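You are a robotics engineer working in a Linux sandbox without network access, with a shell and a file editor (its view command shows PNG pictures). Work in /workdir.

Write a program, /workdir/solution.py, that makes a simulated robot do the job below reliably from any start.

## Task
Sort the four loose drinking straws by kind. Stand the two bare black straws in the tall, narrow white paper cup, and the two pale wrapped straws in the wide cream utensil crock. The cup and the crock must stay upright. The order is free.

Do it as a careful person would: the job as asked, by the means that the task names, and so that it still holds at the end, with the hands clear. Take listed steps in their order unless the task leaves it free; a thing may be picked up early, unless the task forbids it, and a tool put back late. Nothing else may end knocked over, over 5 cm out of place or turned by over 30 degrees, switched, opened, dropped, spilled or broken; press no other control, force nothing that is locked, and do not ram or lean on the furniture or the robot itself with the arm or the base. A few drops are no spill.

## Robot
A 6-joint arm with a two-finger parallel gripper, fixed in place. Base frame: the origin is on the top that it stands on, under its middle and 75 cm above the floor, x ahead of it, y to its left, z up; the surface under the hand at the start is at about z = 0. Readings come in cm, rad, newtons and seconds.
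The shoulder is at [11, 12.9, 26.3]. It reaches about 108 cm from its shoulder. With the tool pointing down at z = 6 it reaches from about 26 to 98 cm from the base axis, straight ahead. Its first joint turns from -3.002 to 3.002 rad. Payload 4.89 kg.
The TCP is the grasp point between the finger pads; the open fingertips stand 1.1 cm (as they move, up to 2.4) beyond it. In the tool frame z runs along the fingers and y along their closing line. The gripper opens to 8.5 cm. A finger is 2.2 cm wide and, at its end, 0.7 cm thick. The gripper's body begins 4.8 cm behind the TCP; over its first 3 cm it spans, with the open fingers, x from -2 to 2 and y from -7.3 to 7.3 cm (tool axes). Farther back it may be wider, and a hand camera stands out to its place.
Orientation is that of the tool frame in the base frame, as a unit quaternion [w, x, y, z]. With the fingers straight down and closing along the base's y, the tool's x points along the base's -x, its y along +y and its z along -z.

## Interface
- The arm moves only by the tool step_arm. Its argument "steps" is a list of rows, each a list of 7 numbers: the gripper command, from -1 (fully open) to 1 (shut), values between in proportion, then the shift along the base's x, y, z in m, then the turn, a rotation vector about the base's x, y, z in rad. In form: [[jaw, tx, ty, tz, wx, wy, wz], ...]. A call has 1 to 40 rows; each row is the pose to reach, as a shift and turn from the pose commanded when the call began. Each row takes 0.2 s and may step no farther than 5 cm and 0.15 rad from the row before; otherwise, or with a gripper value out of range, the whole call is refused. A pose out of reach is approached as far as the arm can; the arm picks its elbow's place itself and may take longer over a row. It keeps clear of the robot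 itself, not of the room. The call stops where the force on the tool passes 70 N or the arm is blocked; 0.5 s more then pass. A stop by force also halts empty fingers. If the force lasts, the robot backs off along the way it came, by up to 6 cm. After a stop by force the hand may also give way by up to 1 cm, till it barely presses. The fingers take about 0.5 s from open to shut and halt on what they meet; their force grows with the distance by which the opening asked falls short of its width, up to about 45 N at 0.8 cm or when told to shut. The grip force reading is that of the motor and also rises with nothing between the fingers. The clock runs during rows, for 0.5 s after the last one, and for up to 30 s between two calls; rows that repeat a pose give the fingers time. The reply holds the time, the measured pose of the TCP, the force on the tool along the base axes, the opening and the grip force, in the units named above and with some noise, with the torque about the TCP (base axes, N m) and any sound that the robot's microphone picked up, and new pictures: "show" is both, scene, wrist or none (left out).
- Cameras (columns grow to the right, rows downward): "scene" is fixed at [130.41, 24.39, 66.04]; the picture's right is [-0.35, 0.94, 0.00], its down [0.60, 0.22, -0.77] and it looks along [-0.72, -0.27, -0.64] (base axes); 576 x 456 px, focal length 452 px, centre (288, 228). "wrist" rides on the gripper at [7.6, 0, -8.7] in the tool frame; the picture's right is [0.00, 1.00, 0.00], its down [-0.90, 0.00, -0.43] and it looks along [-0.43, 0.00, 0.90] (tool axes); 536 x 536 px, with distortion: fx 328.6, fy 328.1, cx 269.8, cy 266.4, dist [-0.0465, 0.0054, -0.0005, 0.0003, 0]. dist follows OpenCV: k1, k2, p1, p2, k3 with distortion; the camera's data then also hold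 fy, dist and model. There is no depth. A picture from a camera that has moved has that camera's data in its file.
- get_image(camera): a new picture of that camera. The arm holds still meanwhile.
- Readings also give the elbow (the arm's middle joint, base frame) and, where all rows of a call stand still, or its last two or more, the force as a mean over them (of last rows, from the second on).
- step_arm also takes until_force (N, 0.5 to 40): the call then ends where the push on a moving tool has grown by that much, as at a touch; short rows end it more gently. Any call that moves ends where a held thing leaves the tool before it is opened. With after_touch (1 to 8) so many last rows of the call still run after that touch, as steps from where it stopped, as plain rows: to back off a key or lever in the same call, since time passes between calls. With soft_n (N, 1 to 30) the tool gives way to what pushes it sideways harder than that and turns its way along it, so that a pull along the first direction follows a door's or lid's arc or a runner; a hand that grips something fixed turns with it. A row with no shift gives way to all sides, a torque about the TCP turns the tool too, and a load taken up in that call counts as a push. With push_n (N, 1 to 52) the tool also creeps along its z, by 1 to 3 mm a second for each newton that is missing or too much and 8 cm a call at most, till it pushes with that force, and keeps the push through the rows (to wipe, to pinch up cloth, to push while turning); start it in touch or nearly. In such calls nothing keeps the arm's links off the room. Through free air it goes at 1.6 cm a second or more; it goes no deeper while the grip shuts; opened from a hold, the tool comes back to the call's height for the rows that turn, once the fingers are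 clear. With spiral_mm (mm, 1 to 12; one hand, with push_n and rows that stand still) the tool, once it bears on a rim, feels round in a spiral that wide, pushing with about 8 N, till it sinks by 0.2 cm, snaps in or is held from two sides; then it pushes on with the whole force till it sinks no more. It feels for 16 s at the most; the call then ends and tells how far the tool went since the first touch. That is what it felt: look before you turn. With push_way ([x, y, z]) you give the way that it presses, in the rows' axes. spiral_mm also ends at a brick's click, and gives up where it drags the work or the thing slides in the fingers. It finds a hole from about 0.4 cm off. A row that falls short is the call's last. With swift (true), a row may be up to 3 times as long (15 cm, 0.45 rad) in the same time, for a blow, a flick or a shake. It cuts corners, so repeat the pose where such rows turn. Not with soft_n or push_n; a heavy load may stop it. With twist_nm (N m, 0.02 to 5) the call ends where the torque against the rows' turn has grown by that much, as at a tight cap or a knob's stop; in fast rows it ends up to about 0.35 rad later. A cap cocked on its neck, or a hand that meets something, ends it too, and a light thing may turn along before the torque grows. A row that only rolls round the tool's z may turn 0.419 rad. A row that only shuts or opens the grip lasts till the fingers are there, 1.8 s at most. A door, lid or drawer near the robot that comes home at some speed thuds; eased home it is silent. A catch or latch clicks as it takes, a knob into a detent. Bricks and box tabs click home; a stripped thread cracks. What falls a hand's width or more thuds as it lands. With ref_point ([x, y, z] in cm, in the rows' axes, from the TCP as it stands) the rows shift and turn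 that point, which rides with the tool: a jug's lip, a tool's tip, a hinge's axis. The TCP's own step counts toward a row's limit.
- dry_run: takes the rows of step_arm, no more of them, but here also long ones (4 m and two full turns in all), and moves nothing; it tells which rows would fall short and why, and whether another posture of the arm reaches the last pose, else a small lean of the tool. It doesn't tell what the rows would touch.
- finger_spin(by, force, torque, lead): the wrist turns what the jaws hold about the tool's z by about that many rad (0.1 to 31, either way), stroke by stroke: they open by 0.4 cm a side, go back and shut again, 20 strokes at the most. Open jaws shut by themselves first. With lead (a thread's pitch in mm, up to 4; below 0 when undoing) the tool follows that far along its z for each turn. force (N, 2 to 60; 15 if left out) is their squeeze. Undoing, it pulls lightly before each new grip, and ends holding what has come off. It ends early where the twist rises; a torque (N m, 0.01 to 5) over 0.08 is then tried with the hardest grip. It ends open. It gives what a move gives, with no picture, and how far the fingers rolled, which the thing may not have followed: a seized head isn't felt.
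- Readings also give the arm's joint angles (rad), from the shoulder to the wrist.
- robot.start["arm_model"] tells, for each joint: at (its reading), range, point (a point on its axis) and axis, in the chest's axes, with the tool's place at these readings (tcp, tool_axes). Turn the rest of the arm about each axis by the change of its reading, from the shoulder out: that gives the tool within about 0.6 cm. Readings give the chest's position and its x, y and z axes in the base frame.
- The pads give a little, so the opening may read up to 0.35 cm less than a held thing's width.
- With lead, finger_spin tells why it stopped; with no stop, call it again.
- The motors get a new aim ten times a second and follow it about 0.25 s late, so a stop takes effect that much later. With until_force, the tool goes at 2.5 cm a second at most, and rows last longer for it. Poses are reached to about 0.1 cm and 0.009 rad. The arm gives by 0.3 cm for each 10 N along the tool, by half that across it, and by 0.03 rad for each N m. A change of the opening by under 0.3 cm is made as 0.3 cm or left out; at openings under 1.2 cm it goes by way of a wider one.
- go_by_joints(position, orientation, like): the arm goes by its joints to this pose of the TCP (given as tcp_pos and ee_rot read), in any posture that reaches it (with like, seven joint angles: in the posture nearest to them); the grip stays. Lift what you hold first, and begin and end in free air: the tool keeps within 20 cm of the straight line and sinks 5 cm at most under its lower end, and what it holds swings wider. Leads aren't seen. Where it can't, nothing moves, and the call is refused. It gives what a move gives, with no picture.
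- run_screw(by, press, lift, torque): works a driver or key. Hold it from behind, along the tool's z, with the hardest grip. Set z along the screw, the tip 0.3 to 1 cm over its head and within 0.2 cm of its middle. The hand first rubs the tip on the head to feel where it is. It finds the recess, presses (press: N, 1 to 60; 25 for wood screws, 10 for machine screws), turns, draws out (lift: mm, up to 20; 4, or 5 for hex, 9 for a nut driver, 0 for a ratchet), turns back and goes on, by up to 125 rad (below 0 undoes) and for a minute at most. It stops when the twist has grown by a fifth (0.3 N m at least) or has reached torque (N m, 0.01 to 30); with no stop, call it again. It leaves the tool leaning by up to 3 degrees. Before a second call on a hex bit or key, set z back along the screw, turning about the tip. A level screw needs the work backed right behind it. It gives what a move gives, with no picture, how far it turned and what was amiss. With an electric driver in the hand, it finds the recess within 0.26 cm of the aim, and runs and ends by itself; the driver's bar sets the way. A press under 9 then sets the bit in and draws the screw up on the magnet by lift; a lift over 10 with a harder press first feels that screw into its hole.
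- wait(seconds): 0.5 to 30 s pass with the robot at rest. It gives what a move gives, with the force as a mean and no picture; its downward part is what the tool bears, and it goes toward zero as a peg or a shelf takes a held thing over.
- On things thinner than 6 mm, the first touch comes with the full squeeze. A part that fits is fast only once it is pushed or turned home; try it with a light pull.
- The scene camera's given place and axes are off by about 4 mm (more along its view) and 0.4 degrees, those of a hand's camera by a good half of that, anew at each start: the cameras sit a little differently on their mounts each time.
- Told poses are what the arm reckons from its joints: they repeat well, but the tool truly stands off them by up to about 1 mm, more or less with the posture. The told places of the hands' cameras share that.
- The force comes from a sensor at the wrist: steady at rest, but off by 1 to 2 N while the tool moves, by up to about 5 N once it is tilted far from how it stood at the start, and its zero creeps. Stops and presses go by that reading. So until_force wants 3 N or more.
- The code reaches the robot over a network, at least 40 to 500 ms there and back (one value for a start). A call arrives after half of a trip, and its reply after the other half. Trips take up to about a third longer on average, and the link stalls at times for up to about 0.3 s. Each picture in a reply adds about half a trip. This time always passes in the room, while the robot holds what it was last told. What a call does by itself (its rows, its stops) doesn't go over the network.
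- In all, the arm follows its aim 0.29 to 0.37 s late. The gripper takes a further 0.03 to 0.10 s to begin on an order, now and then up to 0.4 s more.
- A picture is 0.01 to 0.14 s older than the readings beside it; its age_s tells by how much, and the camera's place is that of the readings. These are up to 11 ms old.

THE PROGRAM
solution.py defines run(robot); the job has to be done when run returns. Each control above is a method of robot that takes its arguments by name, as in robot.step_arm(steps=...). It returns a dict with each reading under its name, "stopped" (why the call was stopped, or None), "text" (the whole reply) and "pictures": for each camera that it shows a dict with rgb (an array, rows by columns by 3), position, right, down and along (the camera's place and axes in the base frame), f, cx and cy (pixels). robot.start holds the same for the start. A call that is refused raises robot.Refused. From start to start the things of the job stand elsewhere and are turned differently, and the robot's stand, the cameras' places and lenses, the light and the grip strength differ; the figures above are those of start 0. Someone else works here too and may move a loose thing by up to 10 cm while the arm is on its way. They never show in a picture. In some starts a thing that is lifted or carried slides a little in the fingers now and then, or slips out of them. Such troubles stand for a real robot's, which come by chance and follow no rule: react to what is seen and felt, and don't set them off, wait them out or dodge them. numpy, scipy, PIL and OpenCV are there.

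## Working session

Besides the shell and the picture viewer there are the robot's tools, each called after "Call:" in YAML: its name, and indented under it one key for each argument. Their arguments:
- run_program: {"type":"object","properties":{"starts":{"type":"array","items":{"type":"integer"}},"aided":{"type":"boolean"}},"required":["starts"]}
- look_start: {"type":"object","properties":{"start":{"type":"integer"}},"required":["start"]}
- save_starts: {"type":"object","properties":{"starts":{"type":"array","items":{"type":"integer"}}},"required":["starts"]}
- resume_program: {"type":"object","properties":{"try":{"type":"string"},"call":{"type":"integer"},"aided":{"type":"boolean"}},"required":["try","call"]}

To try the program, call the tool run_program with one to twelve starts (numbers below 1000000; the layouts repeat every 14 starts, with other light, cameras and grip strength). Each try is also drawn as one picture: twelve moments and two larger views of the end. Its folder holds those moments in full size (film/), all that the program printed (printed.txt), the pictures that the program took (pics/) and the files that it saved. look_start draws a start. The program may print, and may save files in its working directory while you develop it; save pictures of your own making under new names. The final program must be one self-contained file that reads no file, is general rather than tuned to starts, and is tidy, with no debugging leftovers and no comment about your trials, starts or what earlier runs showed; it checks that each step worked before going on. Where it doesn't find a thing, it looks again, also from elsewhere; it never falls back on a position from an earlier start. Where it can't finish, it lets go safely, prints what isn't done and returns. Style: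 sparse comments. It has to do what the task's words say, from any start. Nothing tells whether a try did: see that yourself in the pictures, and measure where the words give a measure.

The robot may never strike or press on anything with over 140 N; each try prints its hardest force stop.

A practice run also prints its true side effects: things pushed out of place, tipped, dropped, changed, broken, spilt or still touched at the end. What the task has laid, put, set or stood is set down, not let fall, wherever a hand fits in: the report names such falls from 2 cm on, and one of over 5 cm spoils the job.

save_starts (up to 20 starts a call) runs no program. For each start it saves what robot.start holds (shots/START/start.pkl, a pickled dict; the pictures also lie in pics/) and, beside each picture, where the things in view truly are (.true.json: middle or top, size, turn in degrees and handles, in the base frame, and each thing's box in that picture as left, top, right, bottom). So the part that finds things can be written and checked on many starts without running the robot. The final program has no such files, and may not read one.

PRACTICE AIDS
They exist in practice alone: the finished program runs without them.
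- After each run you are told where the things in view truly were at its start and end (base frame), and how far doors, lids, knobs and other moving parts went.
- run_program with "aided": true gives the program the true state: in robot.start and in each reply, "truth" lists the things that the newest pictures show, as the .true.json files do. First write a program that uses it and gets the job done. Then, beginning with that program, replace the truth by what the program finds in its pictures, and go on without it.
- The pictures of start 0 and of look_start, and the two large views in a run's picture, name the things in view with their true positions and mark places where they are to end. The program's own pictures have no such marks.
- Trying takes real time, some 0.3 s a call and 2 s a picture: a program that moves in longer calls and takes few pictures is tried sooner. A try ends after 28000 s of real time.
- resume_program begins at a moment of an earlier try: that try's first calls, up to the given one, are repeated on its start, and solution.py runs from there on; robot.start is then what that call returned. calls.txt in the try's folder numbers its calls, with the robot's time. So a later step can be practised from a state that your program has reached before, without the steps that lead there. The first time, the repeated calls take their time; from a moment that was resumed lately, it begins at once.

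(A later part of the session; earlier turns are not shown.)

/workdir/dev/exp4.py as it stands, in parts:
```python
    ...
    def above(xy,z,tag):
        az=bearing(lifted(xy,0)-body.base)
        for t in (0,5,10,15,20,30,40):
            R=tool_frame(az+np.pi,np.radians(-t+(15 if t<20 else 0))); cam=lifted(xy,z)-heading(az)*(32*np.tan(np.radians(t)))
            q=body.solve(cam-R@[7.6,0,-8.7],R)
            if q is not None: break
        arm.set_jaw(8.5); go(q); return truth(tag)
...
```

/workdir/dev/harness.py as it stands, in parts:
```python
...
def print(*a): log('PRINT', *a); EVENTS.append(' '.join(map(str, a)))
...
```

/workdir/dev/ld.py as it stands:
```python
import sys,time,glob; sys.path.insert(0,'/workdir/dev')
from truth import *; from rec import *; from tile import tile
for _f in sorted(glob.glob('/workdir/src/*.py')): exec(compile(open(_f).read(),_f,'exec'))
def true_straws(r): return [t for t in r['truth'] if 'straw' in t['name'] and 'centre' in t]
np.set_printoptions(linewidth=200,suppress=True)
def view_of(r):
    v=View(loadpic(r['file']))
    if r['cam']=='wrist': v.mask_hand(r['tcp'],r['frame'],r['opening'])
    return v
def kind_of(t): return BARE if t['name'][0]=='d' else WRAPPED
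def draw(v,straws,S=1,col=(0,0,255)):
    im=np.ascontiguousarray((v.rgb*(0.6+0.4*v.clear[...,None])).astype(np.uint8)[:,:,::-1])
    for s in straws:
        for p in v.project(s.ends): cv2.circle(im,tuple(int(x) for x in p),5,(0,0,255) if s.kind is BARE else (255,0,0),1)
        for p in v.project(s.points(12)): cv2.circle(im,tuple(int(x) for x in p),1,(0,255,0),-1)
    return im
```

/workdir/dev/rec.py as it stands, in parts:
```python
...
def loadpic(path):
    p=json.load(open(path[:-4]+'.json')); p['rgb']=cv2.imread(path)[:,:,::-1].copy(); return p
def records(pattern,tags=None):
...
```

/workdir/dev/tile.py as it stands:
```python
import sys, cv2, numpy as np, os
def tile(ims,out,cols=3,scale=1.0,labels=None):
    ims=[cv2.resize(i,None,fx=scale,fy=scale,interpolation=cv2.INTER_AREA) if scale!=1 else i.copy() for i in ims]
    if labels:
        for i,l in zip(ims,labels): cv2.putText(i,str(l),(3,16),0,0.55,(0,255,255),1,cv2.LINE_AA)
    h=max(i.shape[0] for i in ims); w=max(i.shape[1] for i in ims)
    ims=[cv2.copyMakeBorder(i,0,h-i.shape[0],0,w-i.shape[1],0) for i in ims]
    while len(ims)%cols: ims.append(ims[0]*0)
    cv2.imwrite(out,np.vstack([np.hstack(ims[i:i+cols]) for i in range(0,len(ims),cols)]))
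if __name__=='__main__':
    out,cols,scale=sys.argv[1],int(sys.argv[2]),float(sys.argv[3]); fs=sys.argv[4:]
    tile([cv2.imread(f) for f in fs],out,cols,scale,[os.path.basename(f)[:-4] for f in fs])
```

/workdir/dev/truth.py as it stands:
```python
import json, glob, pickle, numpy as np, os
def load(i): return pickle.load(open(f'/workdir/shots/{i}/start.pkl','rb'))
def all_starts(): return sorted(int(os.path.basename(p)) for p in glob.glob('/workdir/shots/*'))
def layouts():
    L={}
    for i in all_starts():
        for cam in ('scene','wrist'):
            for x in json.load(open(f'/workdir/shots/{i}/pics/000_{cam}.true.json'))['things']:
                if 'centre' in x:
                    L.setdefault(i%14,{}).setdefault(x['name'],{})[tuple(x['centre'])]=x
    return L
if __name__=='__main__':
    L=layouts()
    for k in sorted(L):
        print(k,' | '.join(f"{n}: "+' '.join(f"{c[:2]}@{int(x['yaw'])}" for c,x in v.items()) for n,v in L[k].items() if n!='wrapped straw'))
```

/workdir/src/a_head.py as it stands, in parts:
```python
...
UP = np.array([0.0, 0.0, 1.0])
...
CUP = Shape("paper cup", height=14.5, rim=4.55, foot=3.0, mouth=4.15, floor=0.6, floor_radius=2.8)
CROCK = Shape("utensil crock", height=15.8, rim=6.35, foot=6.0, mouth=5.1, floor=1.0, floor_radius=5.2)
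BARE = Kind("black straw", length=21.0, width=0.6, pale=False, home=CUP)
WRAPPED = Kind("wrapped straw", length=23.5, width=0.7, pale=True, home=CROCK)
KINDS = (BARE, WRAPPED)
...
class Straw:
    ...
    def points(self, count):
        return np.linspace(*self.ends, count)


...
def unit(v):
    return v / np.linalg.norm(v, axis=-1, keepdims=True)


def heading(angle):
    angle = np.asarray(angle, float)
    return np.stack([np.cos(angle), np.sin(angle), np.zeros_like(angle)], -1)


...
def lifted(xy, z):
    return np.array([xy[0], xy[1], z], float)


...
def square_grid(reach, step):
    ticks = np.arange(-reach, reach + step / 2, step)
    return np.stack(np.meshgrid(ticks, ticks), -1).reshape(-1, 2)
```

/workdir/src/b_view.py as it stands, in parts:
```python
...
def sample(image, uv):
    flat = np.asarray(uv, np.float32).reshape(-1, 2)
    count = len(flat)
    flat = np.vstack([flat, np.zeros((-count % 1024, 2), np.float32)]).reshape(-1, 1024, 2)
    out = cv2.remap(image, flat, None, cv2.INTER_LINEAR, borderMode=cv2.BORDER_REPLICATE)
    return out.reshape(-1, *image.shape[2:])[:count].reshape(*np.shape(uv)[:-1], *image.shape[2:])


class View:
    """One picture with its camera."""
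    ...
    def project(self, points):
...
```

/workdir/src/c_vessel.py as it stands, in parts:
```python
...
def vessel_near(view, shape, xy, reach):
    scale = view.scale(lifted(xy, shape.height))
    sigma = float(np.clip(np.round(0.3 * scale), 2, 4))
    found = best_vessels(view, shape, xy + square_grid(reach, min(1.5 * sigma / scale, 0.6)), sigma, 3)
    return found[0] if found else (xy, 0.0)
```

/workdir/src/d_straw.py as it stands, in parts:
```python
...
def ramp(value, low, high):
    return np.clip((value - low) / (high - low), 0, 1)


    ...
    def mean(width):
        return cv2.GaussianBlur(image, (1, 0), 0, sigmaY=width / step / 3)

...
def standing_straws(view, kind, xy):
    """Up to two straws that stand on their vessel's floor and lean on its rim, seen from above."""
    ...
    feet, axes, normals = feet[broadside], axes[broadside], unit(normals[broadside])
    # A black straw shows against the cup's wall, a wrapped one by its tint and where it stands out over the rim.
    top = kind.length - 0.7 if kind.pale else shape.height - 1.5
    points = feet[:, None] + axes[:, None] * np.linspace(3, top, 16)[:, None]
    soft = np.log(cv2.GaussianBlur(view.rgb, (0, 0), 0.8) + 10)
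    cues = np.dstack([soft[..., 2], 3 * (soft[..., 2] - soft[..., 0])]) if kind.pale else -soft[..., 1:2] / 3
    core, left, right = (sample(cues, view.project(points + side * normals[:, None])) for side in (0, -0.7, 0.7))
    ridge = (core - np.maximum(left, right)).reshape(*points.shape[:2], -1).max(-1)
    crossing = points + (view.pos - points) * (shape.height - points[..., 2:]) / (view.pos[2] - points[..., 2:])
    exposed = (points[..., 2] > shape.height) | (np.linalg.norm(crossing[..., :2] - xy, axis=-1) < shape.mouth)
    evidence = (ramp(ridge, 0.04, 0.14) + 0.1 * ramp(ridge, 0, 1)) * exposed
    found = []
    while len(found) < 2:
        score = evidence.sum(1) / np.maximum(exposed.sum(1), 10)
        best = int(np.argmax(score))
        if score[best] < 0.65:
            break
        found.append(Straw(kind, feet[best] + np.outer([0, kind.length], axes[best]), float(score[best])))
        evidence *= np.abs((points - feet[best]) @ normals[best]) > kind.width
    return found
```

View /workdir/runs/027_start4005/film.png

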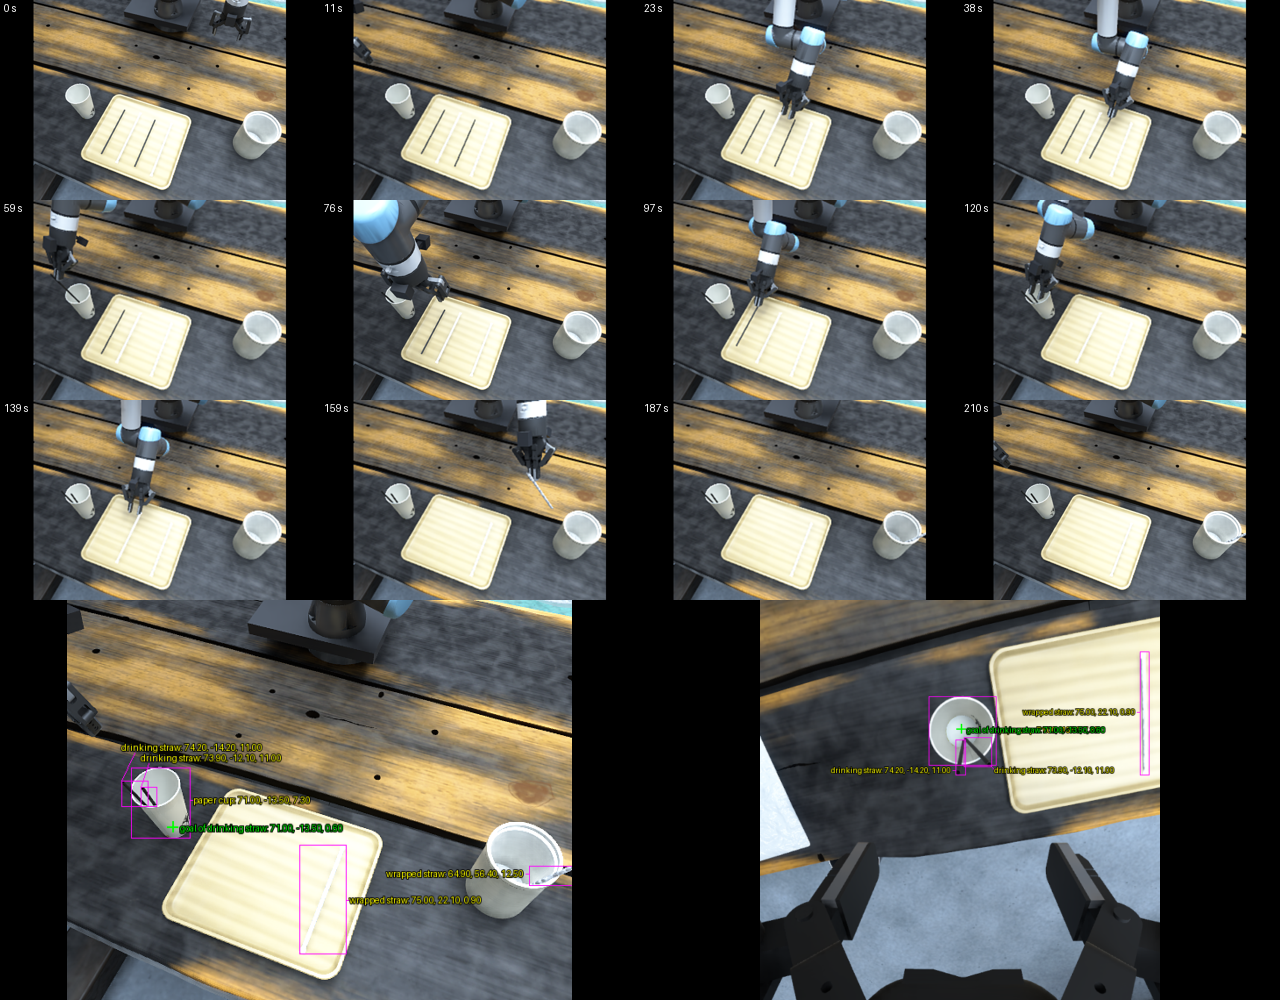

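View /workdir/runs/027_start4009/film.png

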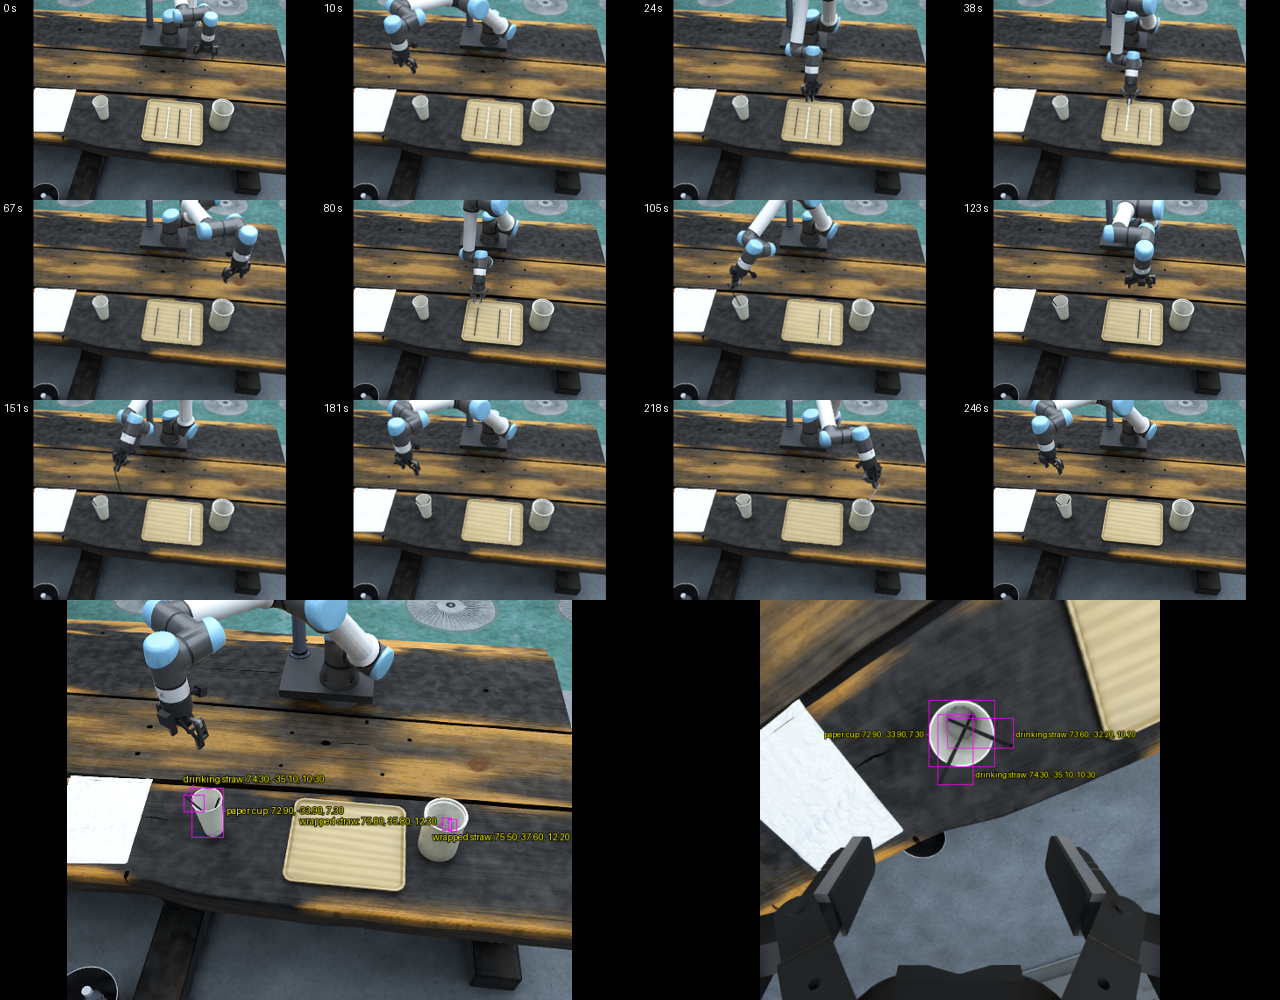

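```bash
cd /workdir && cp solution.py dev/v027.py; tail -45 runs/027_start4005/calls.txt | cut -c1-200 | tr '\n' ';'; echo; ls runs/027_start4005/pics/*.png | xargs -n1 basename | sed 's/.png//; s/_wrist/w/; s/_scene/s/' | tr '\n' ' '; echo; ls runs/027_start4009/pics/*.png | xargs -n1 basename | sed 's/.png//; s/_wrist/w/; s/_scene/s/' | tr '\n' ' '
```

```text
57 118.2 s step_arm;58 120.0 s step_arm;59 122.0 s step_arm;60 126.0 s step_arm;61 126.2 s get_image;62 129.1 s step_arm;63 129.3 s get_image;64 130.3 s get_image;65 136.4 s step_arm;66 138.7 s step_arm;67 138.9 s get_image;68 139.4 s get_image;69 141.2 s step_arm;70 143.0 s step_arm;71 145.6 s step_arm;72 146.8 s step_arm;73 148.6 s step_arm;74 148.8 s get_image;75 150.9 s step_arm;76 152.9 s step_arm;77 158.9 s step_arm;78 162.1 s step_arm;79 162.3 s get_image;80 164.7 s step_arm;81 168.3 s step_arm;82 168.5 s get_image;83 173.8 s step_arm;84 175.7 s step_arm;85 177.9 s step_arm;86 181.5 s step_arm;87 181.7 s get_image;88 184.1 s step_arm;89 185.8 s step_arm;90 187.4 s step_arm;91 188.4 s step_arm;92 190.0 s step_arm;93 191.0 s step_arm;94 192.9 s step_arm;95 193.1 s get_image;96 198.3 s step_arm;97 198.5 s get_image;98 203.5 s step_arm;99 203.7 s get_image;100 209.3 s step_arm;101 209.5 s get_image;
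000s 000w 001s 003w 004s 007w 008s 010w 011s 015s 016w 023w 030w 033w 037w 044w 046w 047s 051s 052w 059w 066w 070w 076w 079w 080s 084s 085w 092w 098w 102w 108w 117w 120w 122w 125w 
000s 000w 001s 003w 004s 007w 008s 011w 012s 016s 017w 024w 031w 035w 042w 044w 045s 049s 050w 057w 063w 067w 073w 076w 077s 081s 082w 089w 095w 097w 100w 102w 106w 112w 114w 115s 118s 119w 125w 131w 135w 141w 143w 145w 148w 
```

```bash
cd /workdir && P=runs/027_start4005/pics && Q=runs/027_start4009/pics && python3 dev/tile.py dev/u.png 4 0.75 $P/108_wrist.png $P/117_wrist.png $P/120_wrist.png $P/122_wrist.png $Q/073_wrist.png $Q/095_wrist.png $Q/097_wrist.png $Q/100_wrist.png $Q/102_wrist.png $Q/106_wrist.png $Q/112_wrist.png $Q/067_wrist.png; sed -n 72,96p runs/027_start4009/calls.txt | tr '\n' ';'
```

```text
72 143.4 s step_arm;73 145.4 s step_arm;74 151.4 s step_arm;75 153.2 s step_arm;76 153.4 s get_image;77 156.8 s step_arm;78 157.0 s get_image;79 160.7 s step_arm;80 160.8 s get_image;81 164.0 s step_arm;82 164.2 s get_image;83 165.7 s step_arm;84 169.2 s step_arm;85 169.4 s get_image;86 174.3 s step_arm;87 176.1 s step_arm;88 178.0 s step_arm;89 180.8 s step_arm;90 180.9 s get_image;91 185.3 s step_arm;92 185.4 s get_image;93 186.5 s get_image;94 192.7 s step_arm;95 194.4 s step_arm;96 194.5 s get_image;
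```

View /workdir/dev/u.png

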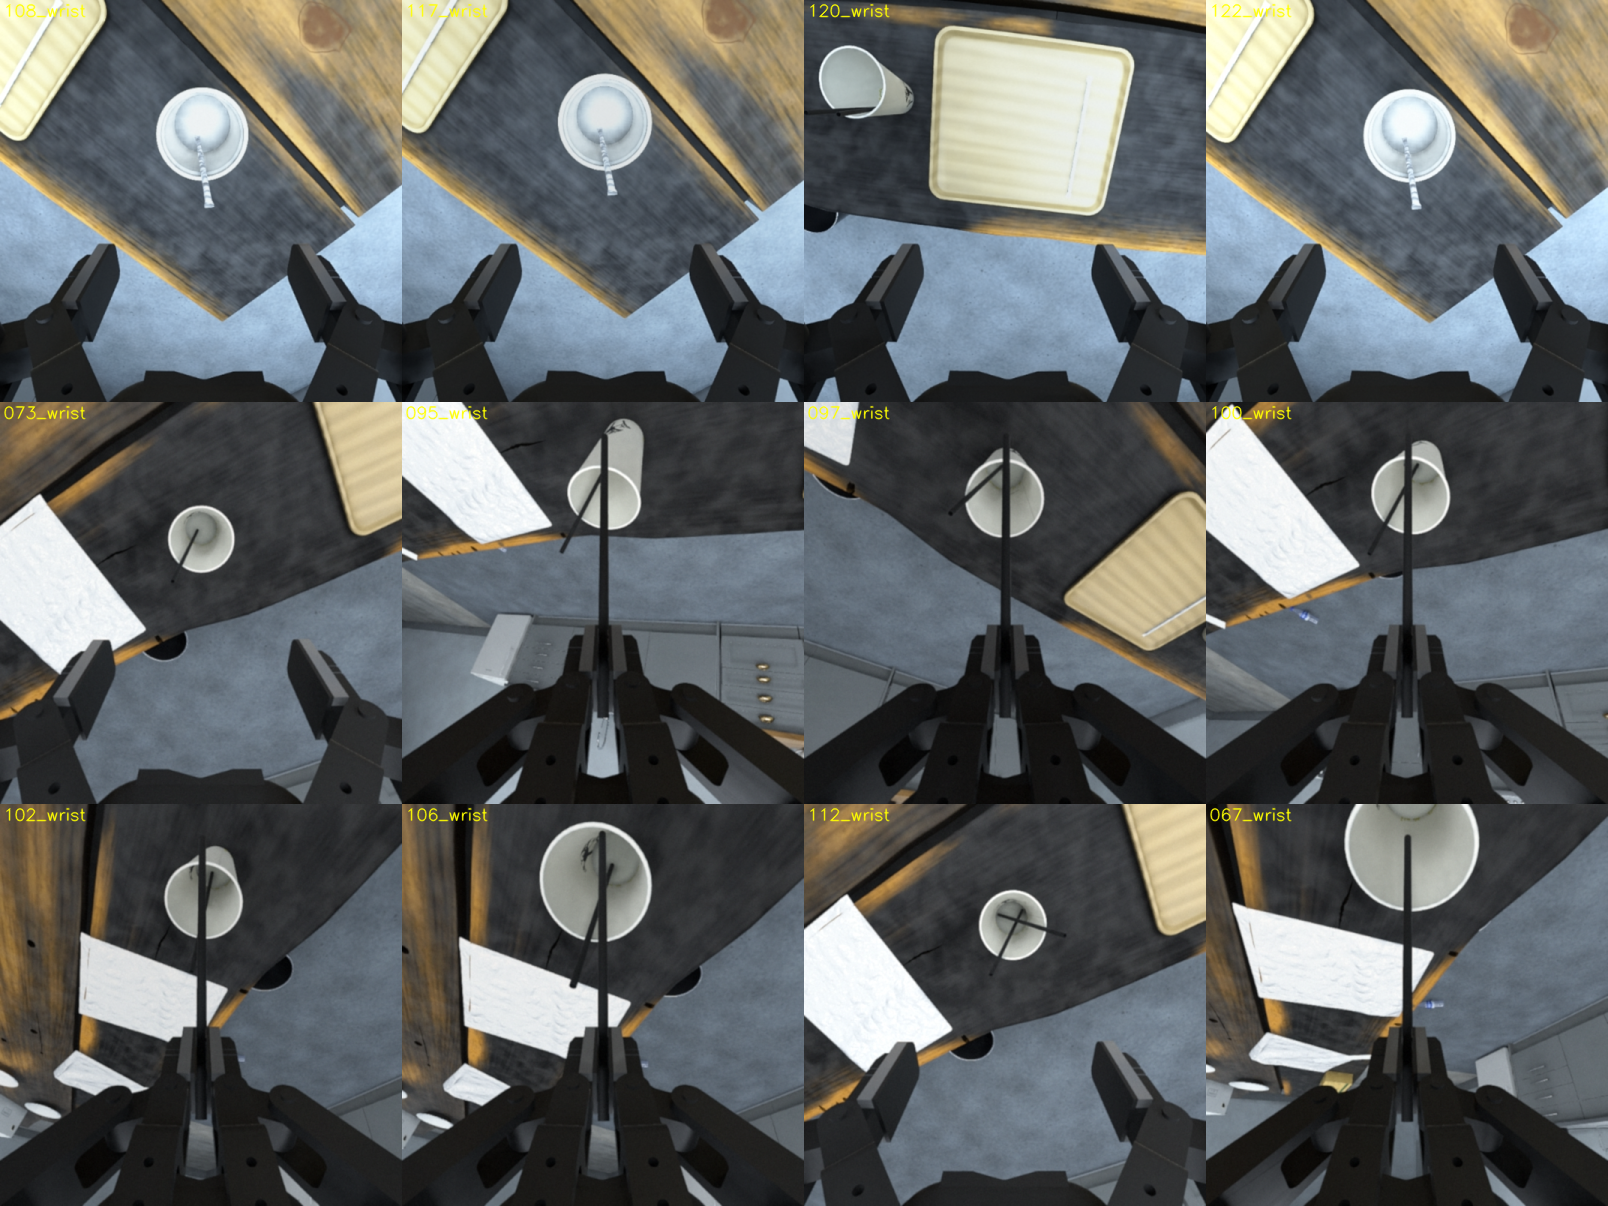

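```bash
cd /workdir && cat > dev/t32.py <<'E'
exec(open('/workdir/dev/ld.py').read())
def V(d,k): return View(loadpic(f'/workdir/runs/{d}/pics/{k[:3]}_'+('wrist' if k[3]=='w' else 'scene')+'.png'))
ims=[]
for k in ('003w','108w','117w','122w'):
    v=V('027_start4005',k); xy,m=vessel_near(v,CROCK,np.array([61.6,53.3]),3)
    S=standing_straws(v,WRAPPED,xy); print(k,xy.round(1),round(m,2),[(s.ends.round(1).tolist(),round(s.quality,2)) for s in S])
    u,w=v.project(lifted(xy,15)).astype(int)
    im=cv2.resize(v.rgb[w-110:w+110,u-110:u+110,::-1].astype(np.uint8),None,fx=2,fy=2,interpolation=cv2.INTER_CUBIC)
    for s in S:
        for p in v.project(s.points(16)): cv2.circle(im,tuple(int(x) for x in (p-(u-110,w-110))*2),1,(0,0,255),-1)
    ims.append(im)
tile(ims,'/workdir/dev/t.png',4)
print()
for k in '000s 007w 008s 012s 016s 045s 049s 063w 067w 073w 077s 081s 095w 097w 100w 102w 106w 112w 115s 148w'.split():
    v=V('027_start4009',k); xy,m=vessel_near(v,CUP,np.array([73.5,-34.7]),3.5)
    print(k,xy.round(1),round(m,2),[(s.ends.round(1).tolist(),round(s.quality,2)) for s in standing_straws(v,BARE,xy)] if k in('073w','112w','148w') else '')
E
python3 dev/t32.py
```

```text
003w [61.8 53.6] 0.84 [([[59.6, 49.0, 1.0], [60.4, 49.3, 24.5]], 1.02), ([[59.0, 57.4, 1.0], [56.1, 52.0, 23.7]], 0.76)]
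108w [61.9 53.6] 0.83 [([[65.1, 56.2, 1.0], [65.3, 57.4, 24.5]], 0.97), ([[57.3, 55.6, 1.0], [57.4, 50.2, 23.9]], 0.84)]
117w [61.8 53.6] 0.83 [([[65.6, 56.8, 1.0], [64.9, 57.1, 24.5]], 0.89)]
122w [61.8 53.6] 0.84 [([[65.0, 56.2, 1.0], [65.3, 57.4, 24.5]], 0.97), ([[57.2, 55.6, 1.0], [57.3, 50.3, 23.9]], 0.84)]

000s [ 72.5 -37. ] 0.72 
007w [ 73.9 -35.5] 0.76 
008s [ 72.5 -37. ] 0.72 
012s [ 72.3 -37.1] 0.71 
016s [ 72.5 -37. ] 0.72 
045s [ 72.5 -37. ] 0.71 
049s [ 72.5 -37. ] 0.72 
063w [ 73.9 -35.3] 0.68 
067w [ 74.  -35.4] 0.54 
073w [ 73.9 -35.5] 0.75 [([[74.7, -37.7, 0.6], [75.3, -39.9, 21.5]], 1.03)]
077s [ 72.3 -37.1] 0.69 
081s [ 72.3 -37.1] 0.69 
095w [ 73.8 -35.5] 0.61 
097w [ 74.  -35.6] 0.63 
100w [ 73.9 -35.5] 0.63 
102w [ 73.9 -35.3] 0.61 
106w [ 73.3 -34.8] 0.31 
112w [ 72.5 -33.9] 0.71 [([[74.5, -34.9, 0.6], [75.2, -37.9, 21.4]], 1.03), ([[73.9, -32.5, 0.6], [74.7, -29.6, 21.4]], 1.03)]
115s [ 70.9 -35.6] 0.71 
148w [ 72.6 -33.9] 0.72 [([[74.6, -32.5, 0.6], [74.5, -29.6, 21.4]], 1.03), ([[74.6, -34.9, 0.6], [75.2, -37.9, 21.4]], 1.03)]
```

View /workdir/dev/t.png

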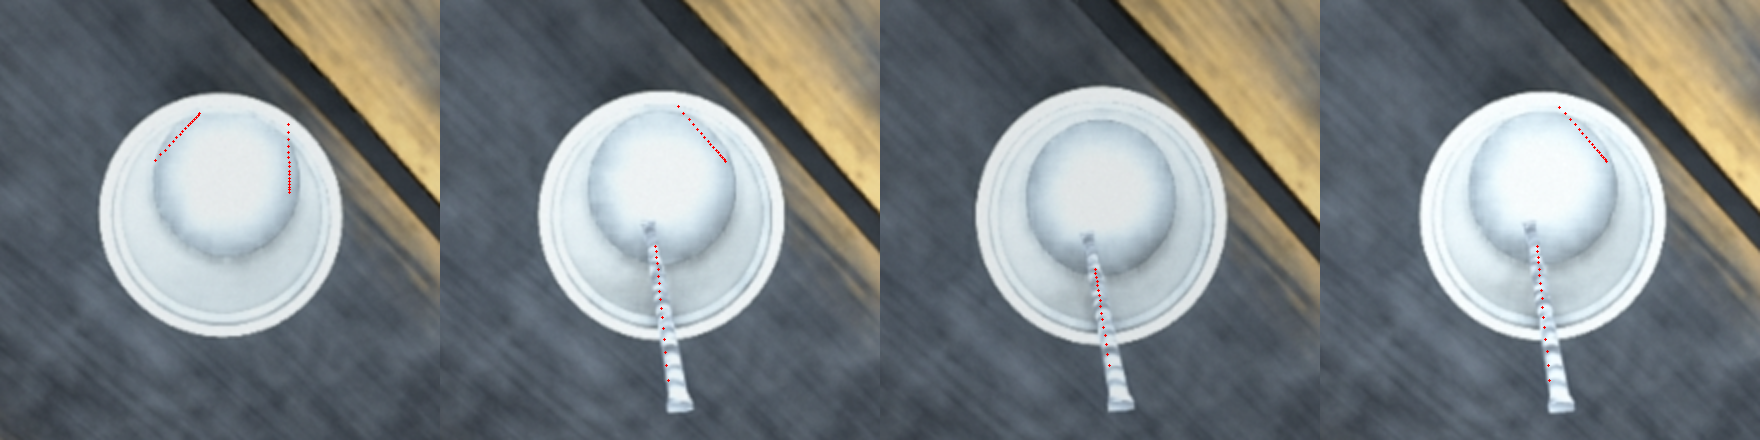

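```bash
cd /workdir && cat > dev/t33.py <<'E'
exec(open('/workdir/dev/ld.py').read())
import pickle
from multiprocessing import Pool
cv2.setNumThreads(1)
L=layouts()
def home(n,kind):
    names=('paper cup',) if kind is BARE else ('utensil crock',)
    return np.array(next(iter(L[n%14][names[0]])))[:2]
def one(a):
    f,T=a; n=int(f.split('/')[3].split('start')[-1]); p=json.load(open(f[:-4]+'.json'))
    if not 48<p['position'][2]<52: return []
    v=View(loadpic(f)); out=[]
    for kind in KINDS:
        c=home(n,kind); uv=v.project(lifted(c,10))
        if abs(uv[0]-268)>45 or not 120<uv[1]<240: continue
        xy,m=vessel_near(v,kind.home,c,4)
        if m<0.5: continue
        t=None if T is None else [t for t in T if 'straw' in t['name'] and 'centre' in t and t['centre'][2]>7 and np.linalg.norm(np.array(t['centre'][:2])-xy)<7]
        out.append(dict(f=f,pale=kind.pale,xy=xy,true=t))
    return out
if __name__=='__main__':
    A=[(r['file'],r['truth']) for r in records('*',('look_down:find_vessel','look_down:inspect')) if r.get('truth')]
    A+=[(f,None) for f in sorted(glob.glob('/workdir/runs/02[3457]_*/pics/*wrist.png'))]
    with Pool(2) as p: O=sum(p.map(one,A,8),[])
    pickle.dump(O,open('/workdir/dev/t33.pkl','wb')); print(len(A),len(O),sum(o['true'] is not None for o in O))
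    print([o['true'] for o in O if o['true']][0])
E
timeout 570 python3 dev/t33.py; grep -h "PRINT tip" runs/0{19,23,26}_*/log.txt | cut -c1-17 | sort | uniq -c | sort -rn | head -3; grep -h " approach " runs/0{23,26}_*/log.txt | wc -l;  grep -h " lower " runs/0{23,26}_*/log.txt | wc -l
```

```text
mismatch /workdir/runs/022_start4 21 20
     45 PRINT tip unseen
      1 PRINT tip [-2.3 -
      1 PRINT tip [-2.2  
67
64multiprocessing.pool.RemoteTraceback: 
"""
Traceback (most recent call last):
  File "/workdir/dev/t33.py", line 14, in one
    c=home(n,kind); uv=v.project(lifted(c,10))
  File "/workdir/dev/t33.py", line 8, in home
    return np.array(next(iter(L[n%14][names[0]])))[:2]
                              ~~~~~~~^^^^^^^^^^
KeyError: 'paper cup'
"""

The above exception was the direct cause of the following exception:

Traceback (most recent call last):
  File "/workdir/dev/t33.py", line 24, in <module>
    with Pool(2) as p: O=sum(p.map(one,A,8),[])
                             ~~~~~^^^^^^^^^
KeyError: 'paper cup'
```

```bash
cd /workdir && python3 - <<'E'
s=open('dev/t33.py').read()
a=s.index('def home'); b=s.index('def one')
s=s[:a]+'''H={}
for r in records('*'):
    n=int(r['name'].split('/')[0].split('start')[-1])%14
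    for t in r.get('truth',[]):
        if t['name'] in ('paper cup','utensil crock','crock'): H.setdefault((n,t['name']=='paper cup'),[]).append((t.get('centre') or t['top'])[:2])
H={k:np.median(v,0) for k,v in H.items()}
def home(n,kind): return H[n%14,kind is BARE]
'''+s[b:]
open('dev/t33.py','w').write(s)
E
timeout 575 python3 dev/t33.py
```

```text
mismatch /workdir/runs/022_start4 21 20
mismatch /workdir/runs/022_start4 21 20
2045 852 423
[{'name': 'drinking straw', 'centre': [36.3, -14.0, 10.9], 'size': [21.0, 0.6, 0.6], 'yaw': 83.0, 'tilt': 79, 'foot_top_z': [0.5, 21.3]}]
```

```bash
cd /workdir && cat > dev/new_standing.py <<'E'
def standing_straws(view, kind, xy):
    """Up to two straws that stand on their vessel's floor and lean on its rim, seen from above."""
    shape = kind.home
    feet = square_grid(shape.floor_radius, 0.6)
    feet = feet[np.linalg.norm(feet, axis=1) < shape.floor_radius]
    feet = (np.c_[feet, np.zeros(len(feet))] + lifted(xy, shape.floor))[:, None]
    rests = lifted(xy, shape.height) + (shape.mouth - kind.width / 2) * heading(np.radians(np.arange(0, 360, 3)))
    feet, axes = (v.reshape(-1, 3) for v in np.broadcast_arrays(feet, unit(rests - feet)))
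    normals = np.cross(axes, unit(feet - view.pos))
    broadside = np.linalg.norm(normals, axis=1)
    feet, axes, normals, broadside = (v[broadside > 0.1] for v in (feet, axes, unit(normals), broadside))
    # A black straw shows against the cup's wall, a wrapped one by its tint and where it stands out over the rim.
    top = kind.length - 0.7 if kind.pale else shape.height - 1.5
    points = feet[:, None] + axes[:, None] * np.linspace(LOW, top, 16)[:, None]
    soft = np.log(cv2.GaussianBlur(view.rgb, (0, 0), 0.8) + 10)
    cues = np.dstack([soft[..., 2], 3 * (soft[..., 2] - soft[..., 0])]) if kind.pale else -soft[..., 1:2] / 3
    core, left, right = (sample(cues, view.project(points + side * normals[:, None])) for side in (0, -0.7, 0.7))
    ridge = (core - np.maximum(left, right)).reshape(*points.shape[:2], -1).max(-1)

    def radius_at(z):
        crossing = points + (view.pos - points) * (z - points[..., 2:]) / (view.pos[2] - points[..., 2:])
        return np.linalg.norm(crossing[..., :2] - xy, axis=-1)

    inside = radius_at(shape.height) < shape.mouth
    exposed = (points[..., 2] > shape.height) | inside
    if kind.pale:
        # The shaded corner round the crock's floor has a wrapper's tint.
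        exposed &= ~inside | (np.abs(radius_at(shape.floor) - shape.floor_radius + MID) > BAND)
    evidence = (ramp(ridge, 0.04, 0.14) + 0.1 * ramp(ridge, 0, 1)) * exposed
    found = []
    while len(found) < 2:
        score = evidence.sum(1) / np.maximum(exposed.sum(1), 10)
        best = int(np.argmax((score - BASE) * broadside * (score > 0.65)))
        if score[best] <= 0.65:
            break
        found.append(Straw(kind, feet[best] + np.outer([0, kind.length], axes[best]), float(score[best])))
        evidence *= np.abs((points - feet[best]) @ normals[best]) > kind.width
    return found
E
cat > dev/t34.py <<'E'
exec(open('/workdir/dev/ld.py').read())
import pickle
from multiprocessing import Pool
cv2.setNumThreads(1)
old=standing_straws
LOW,MID,BAND,BASE=eval(sys.argv[1])
if LOW is not None: exec(open('/workdir/dev/new_standing.py').read())
O=pickle.load(open('/workdir/dev/t33.pkl','rb'))
def true_ends(t,kind,xy):
    best=None
    for sg in (1,-1):
        ti=np.radians(t['tilt']); a=sg*heading(np.radians(t['yaw']))*np.cos(ti)+UP*np.sin(ti)
        c=np.array(t['centre']); at=c+a*(kind.home.height-c[2])/a[2]
        e=abs(np.linalg.norm(at[:2]-xy)-kind.home.mouth+0.3)
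        if best is None or e<best[0]: best=(e,c+np.outer([-.5,.5],a)*kind.length)
    return best[1]
def one(o):
    kind=WRAPPED if o['pale'] else BARE
    S=standing_straws(View(loadpic(o['f'])),kind,o['xy']); err=[]
    for t in o['true'] or []:
        if S and t['tilt']>50:
            E=true_ends(t,kind,o['xy']); s=min(S,key=lambda s:np.linalg.norm(s.middle-E.mean(0)))
            err.append(np.linalg.norm((s.ends-E)[:,:2],axis=1))
    return len(S),[s.quality for s in S],err
if __name__=='__main__':
    with Pool(2) as p: R=p.map(one,O,8)
    pickle.dump(R,open(f'/workdir/dev/t34_{sys.argv[2]}.pkl','wb'))
    for pale in (False,True):
        P=[(o,r) for o,r in zip(O,R) if o['pale']==pale]
        T=[(o,r) for o,r in P if o['true'] is not None]
        E=np.array([e for o,r in T if r[0]==len(o['true']) for e in r[2]])
        print('pale',pale,len(T),'over',[o['f'][14:-10] for o,r in T if r[0]>len(o['true'])][:6],'under',sum(r[0]<len(o['true']) for o,r in T),
              'foot',np.percentile(E[:,0],[50,90,99]).round(1),'top',np.percentile(E[:,1],[50,90,99]).round(1),'q',np.percentile([q for o,r in P for q in r[1]],[0,2,10,50]).round(2))
        print('   4005/9:',[(o['f'][23:-10].replace('/pics',''),r[0]) for o,r in P if 'start4005' in o['f']], 'sum unaided',sum(r[0] for o,r in P if o['true'] is None))
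E
time python3 dev/t34.py "None,0,0,0" old; python3 dev/t34.py "1.0,0.4,0.8,0.5" a
```

```text
pale False 216 over [] under 7 foot [1.2 2.  2.2] top [0.5 1.  2.1] q [0.74 0.94 1.03 1.03]
   4005/9: [('4005/007', 0), ('4005/044', 1), ('4005/076', 2), ('4005/125', 2)] sum unaided 249
pale True 207 over [] under 12 foot [1.2 2.5 5.5] top [1.1 2.1 2.6] q [0.65 0.75 0.97 1.04]
   4005/9: [('4005/003', 2), ('4005/108', 2), ('4005/117', 1), ('4005/122', 2)] sum unaided 246
pale False 216 over [] under 10 foot [0.7 1.5 3.9] top [0.6 1.3 3.3] q [0.68 0.85 0.97 1.03]
   4005/9: [('4005/007', 0), ('4005/044', 1), ('4005/076', 2), ('4005/125', 2)] sum unaided 248
pale True 207 over [] under 12 foot [0.7 4.5 6.1] top [0.8 1.5 2.6] q [0.66 0.74 0.9  1.02]
   4005/9: [('4005/003', 0), ('4005/108', 1), ('4005/117', 1), ('4005/122', 1)] sum unaided 237
real	1m19.763s
user	2m8.251s
sys	0m27.925s
```

```bash
cd /workdir && python3 dev/t34.py "1.0,0.4,0.8,0.8" b; python3 dev/t34.py "1.5,0.4,0.6,0.9" c; cat > dev/t35.py <<'E'
exec(open('/workdir/dev/ld.py').read())
import pickle
O=pickle.load(open('/workdir/dev/t33.pkl','rb')); A,B=(pickle.load(open(f'/workdir/dev/t34_{k}.pkl','rb')) for k in sys.argv[1:3])
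ims=[];labs=[]
for o,a,b in zip(O,A,B):
    if a[0]!=b[0]:
        v=View(loadpic(o['f'])); u,w=v.project(lifted(o['xy'],15)).astype(int)
        ims.append(np.ascontiguousarray(v.rgb[w-95:w+95,u-95:u+95,::-1].astype(np.uint8))); labs.append(f"{o['f'][23:-10].replace('/pics','')} {a[0]}>{b[0]}")
print(len(ims)); tile(ims[:32],'/workdir/dev/t.png',8,1.0,labs)
E
python3 dev/t35.py old b
```

```text
pale False 216 over [] under 9 foot [0.6 1.4 3.2] top [0.5 1.3 3.1] q [0.81 0.93 1.02 1.03]
   4005/9: [('4005/007', 0), ('4005/044', 1), ('4005/076', 2), ('4005/125', 2)] sum unaided 248
pale True 207 over [] under 20 foot [0.8 4.5 5.9] top [0.9 1.6 2.4] q [0.8  0.87 0.98 1.03]
   4005/9: [('4005/003', 0), ('4005/108', 1), ('4005/117', 1), ('4005/122', 1)] sum unaided 235
pale False 216 over [] under 11 foot [0.7 1.7 3.5] top [0.6 1.4 3.3] q [0.9  0.99 1.02 1.03]
   4005/9: [('4005/007', 0), ('4005/044', 1), ('4005/076', 2), ('4005/125', 2)] sum unaided 245
pale True 207 over [] under 23 foot [0.7 3.2 6. ] top [0.9 1.5 2.4] q [0.91 0.94 1.   1.04]
   4005/9: [('4005/003', 0), ('4005/108', 1), ('4005/117', 1), ('4005/122', 1)] sum unaided 230
28
```

View /workdir/dev/t.png

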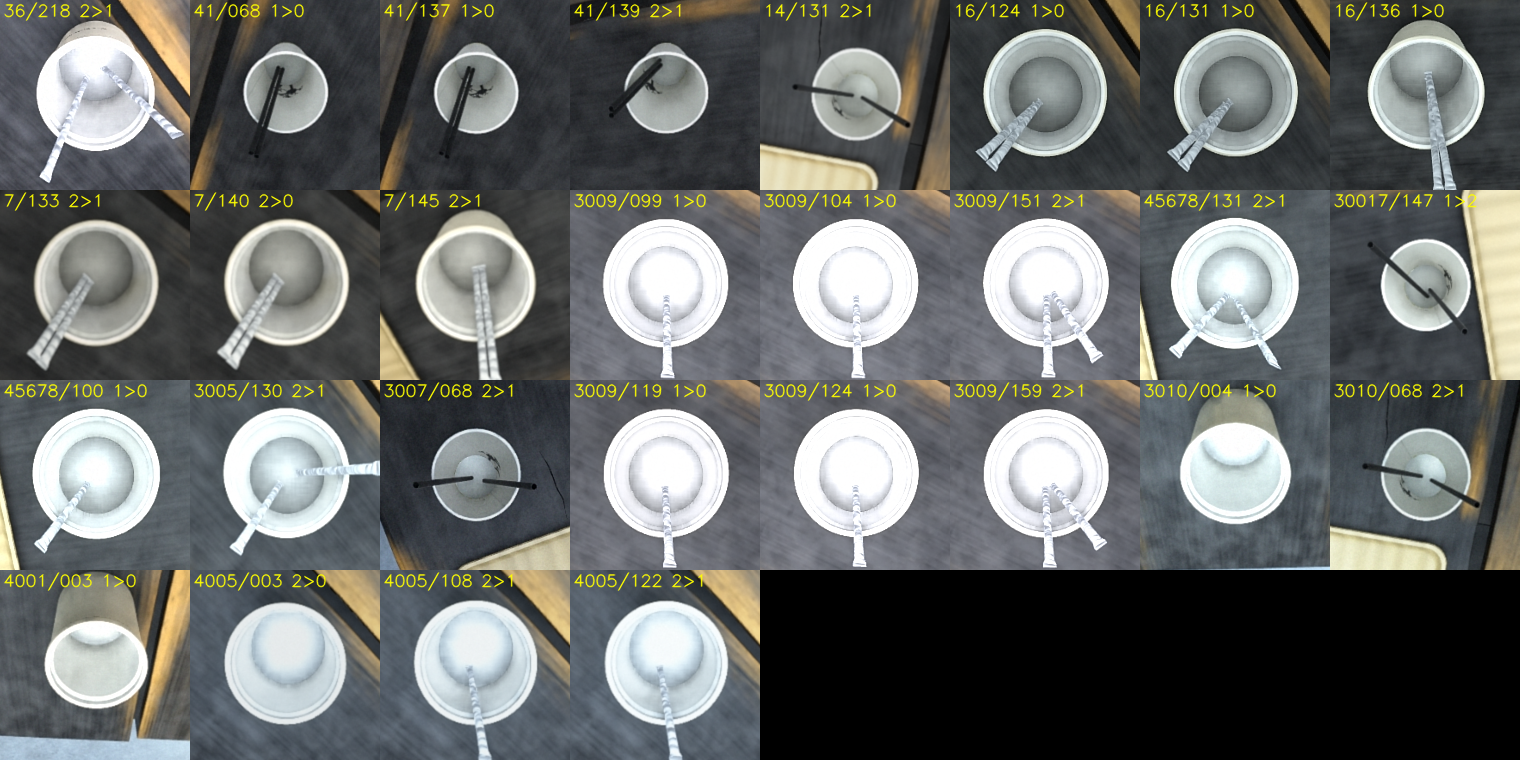

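```bash
cd /workdir && python3 - <<'E'
s=open('dev/new_standing.py').read()
a=s.index('\n    def radius_at')
s=s[:a]+'''    crossing = points + (view.pos - points) * (shape.height - points[..., 2:]) / (view.pos[2] - points[..., 2:])
    radius = np.linalg.norm(crossing[..., :2] - xy, axis=-1)
    exposed = (points[..., 2] > shape.height) | (radius < shape.mouth)
    evidence = (ramp(ridge, 0.04, 0.14) + 0.1 * ramp(ridge, 0, 1)) * exposed
    if kind.pale:
        # The shade round the crock's floor has a wrapper's tint, so the top has to show beyond the rim.
        evidence *= (radius[:, -1:] > shape.rim + MID) & (evidence[:, -1:] > 0.5)
    found = []
    while len(found) < 2:
        score = evidence.sum(1) / np.maximum(exposed.sum(1), 10)
        if score.max() < BASE:
            break
        best = int(np.argmax(broadside * (score > score.max() - BAND)))
        found.append(Straw(kind, feet[best] + np.outer([0, kind.length], axes[best]), float(score.max())))
        evidence *= np.abs((points - feet[best]) @ normals[best]) > kind.width
    return found
'''
open('dev/new_standing.py','w').write(s)
E
python3 dev/t34.py "2.0,0.5,0.04,0.6" b; python3 dev/t34.py "3.0,0.5,0.02,0.55" c; python3 dev/t35.py old b
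```

```text
pale False 216 over [] under 10 foot [0.9 1.9 3.6] top [0.7 1.4 3.3] q [0.68 0.9  1.03 1.03]
   4005/9: [('4005/007', 0), ('4005/044', 1), ('4005/076', 2), ('4005/125', 2)] sum unaided 248
pale True 207 over [] under 12 foot [0.8 3.6 6.6] top [0.8 1.5 2.4] q [0.62 0.69 0.95 1.04]
   4005/9: [('4005/003', 0), ('4005/108', 1), ('4005/117', 1), ('4005/122', 1)] sum unaided 241
pale False 216 over [] under 8 foot [1.3 2.4 3.9] top [0.9 1.6 3.4] q [0.58 0.88 1.03 1.03]
   4005/9: [('4005/007', 0), ('4005/044', 1), ('4005/076', 2), ('4005/125', 2)] sum unaided 251
pale True 207 over [] under 12 foot [1.1 2.5 6.9] top [0.8 1.7 2.5] q [0.59 0.69 0.96 1.04]
   4005/9: [('4005/003', 0), ('4005/108', 1), ('4005/117', 1), ('4005/122', 1)] sum unaided 241
14
```

View /workdir/dev/t.png

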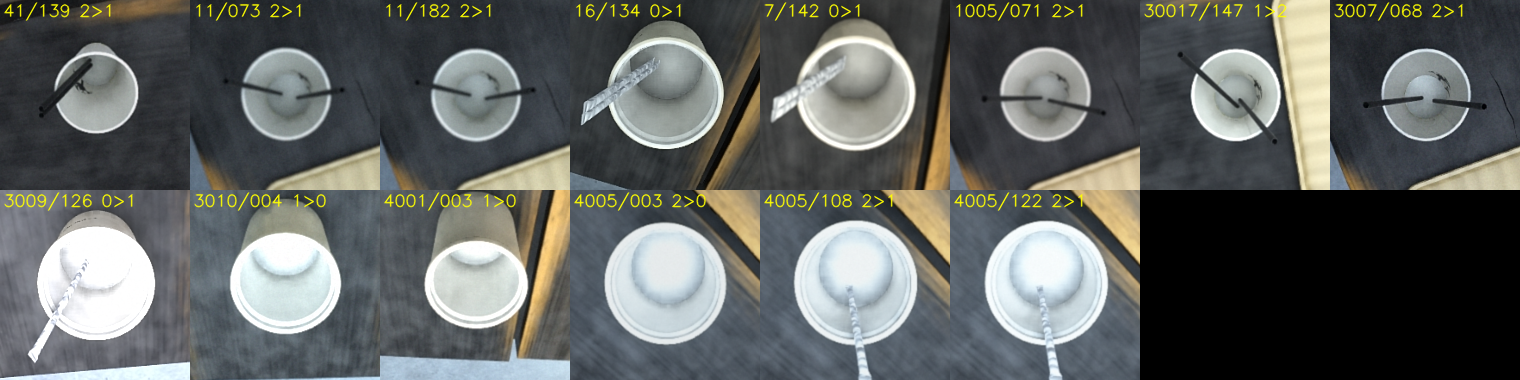

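```bash
cd /workdir && python3 - <<'E'
s=open('dev/new_standing.py').read()
s=s.replace('''        evidence *= np.abs((points - feet[best]) @ normals[best]) > kind.width
''','''        onward = np.cross(unit(feet[best] - view.pos), normals[best])
        evidence *= (np.abs((points - feet[best]) @ normals[best]) > kind.width) | ((points - feet[best]) @ onward < -0.5)
''')
open('dev/new_standing.py','w').write(s)
E
python3 dev/t34.py "1.0,0.5,0.07,0.6" b; python3 - <<'E'
exec(open('/workdir/dev/ld.py').read())
LOW,MID,BAND,BASE=1.0,0.5,0.07,0.6
exec(open('/workdir/dev/new_standing.py').read())
ims=[]
for k in ('073','095','097','100','102','106','112'):
    v=View(loadpic(f'/workdir/runs/027_start4009/pics/{k}_wrist.png')); xy,m=vessel_near(v,CUP,np.array([73.5,-34.7]),3.5)
    S=standing_straws(v,BARE,xy); print(k,[((s.ends[:,:2]-xy).round(1).tolist(),round(s.quality,2)) for s in S])
    if k=='073': first=S[0]
    u,w=v.project(lifted(xy,12)).astype(int); im=cv2.copyMakeBorder(v.rgb[:,:,::-1].astype(np.uint8),100,100,100,100,0)
    im=cv2.resize(im[w:w+200,u:u+200],None,fx=2,fy=2,interpolation=cv2.INTER_CUBIC)
    for p in v.project(first.points(16)): cv2.circle(im,tuple(int(x) for x in (p-(u-100,w-100))*2),2,(0,0,255),-1)
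    ims.append(im)
tile([ims[i] for i in (0,2,4,5)],'/workdir/dev/t.png',4,1.0,['073','097','102','106'])
E
```

```text
pale False 216 over [] under 8 foot [0.7 1.7 3.7] top [0.7 1.4 3.3] q [0.62 0.94 1.03 1.03]
   4005/9: [('4005/007', 0), ('4005/044', 1), ('4005/076', 2), ('4005/125', 2)] sum unaided 253
pale True 207 over [] under 12 foot [0.7 4.5 6.4] top [0.8 1.4 2.4] q [0.63 0.7  0.94 1.04]
   4005/9: [('4005/003', 0), ('4005/108', 1), ('4005/117', 1), ('4005/122', 1)] sum unaided 241
073 [([[-0.4, -0.4], [2.2, -5.1]], 1.03)]
095 [([[-1.0, -2.2], [5.5, -1.3]], 0.94), ([[0.2, -1.6], [2.0, -4.6]], 0.72)]
097 [([[-2.2, -1.6], [5.2, 3.4]], 1.04), ([[0.2, -1.0], [2.2, -4.7]], 1.03)]
100 [([[-2.2, -1.6], [5.7, -1.8]], 0.9)]
102 [([[-2.2, 0.2], [3.1, -5.0]], 0.85)]
106 [([[-0.4, -2.2], [-1.2, 6.0]], 1.03), ([[-0.4, -1.0], [2.8, -4.6]], 0.69)]
112 [([[0.8, 0.8], [2.9, -4.9]], 1.03), ([[1.4, 1.4], [2.4, 4.1]], 1.03)]
```

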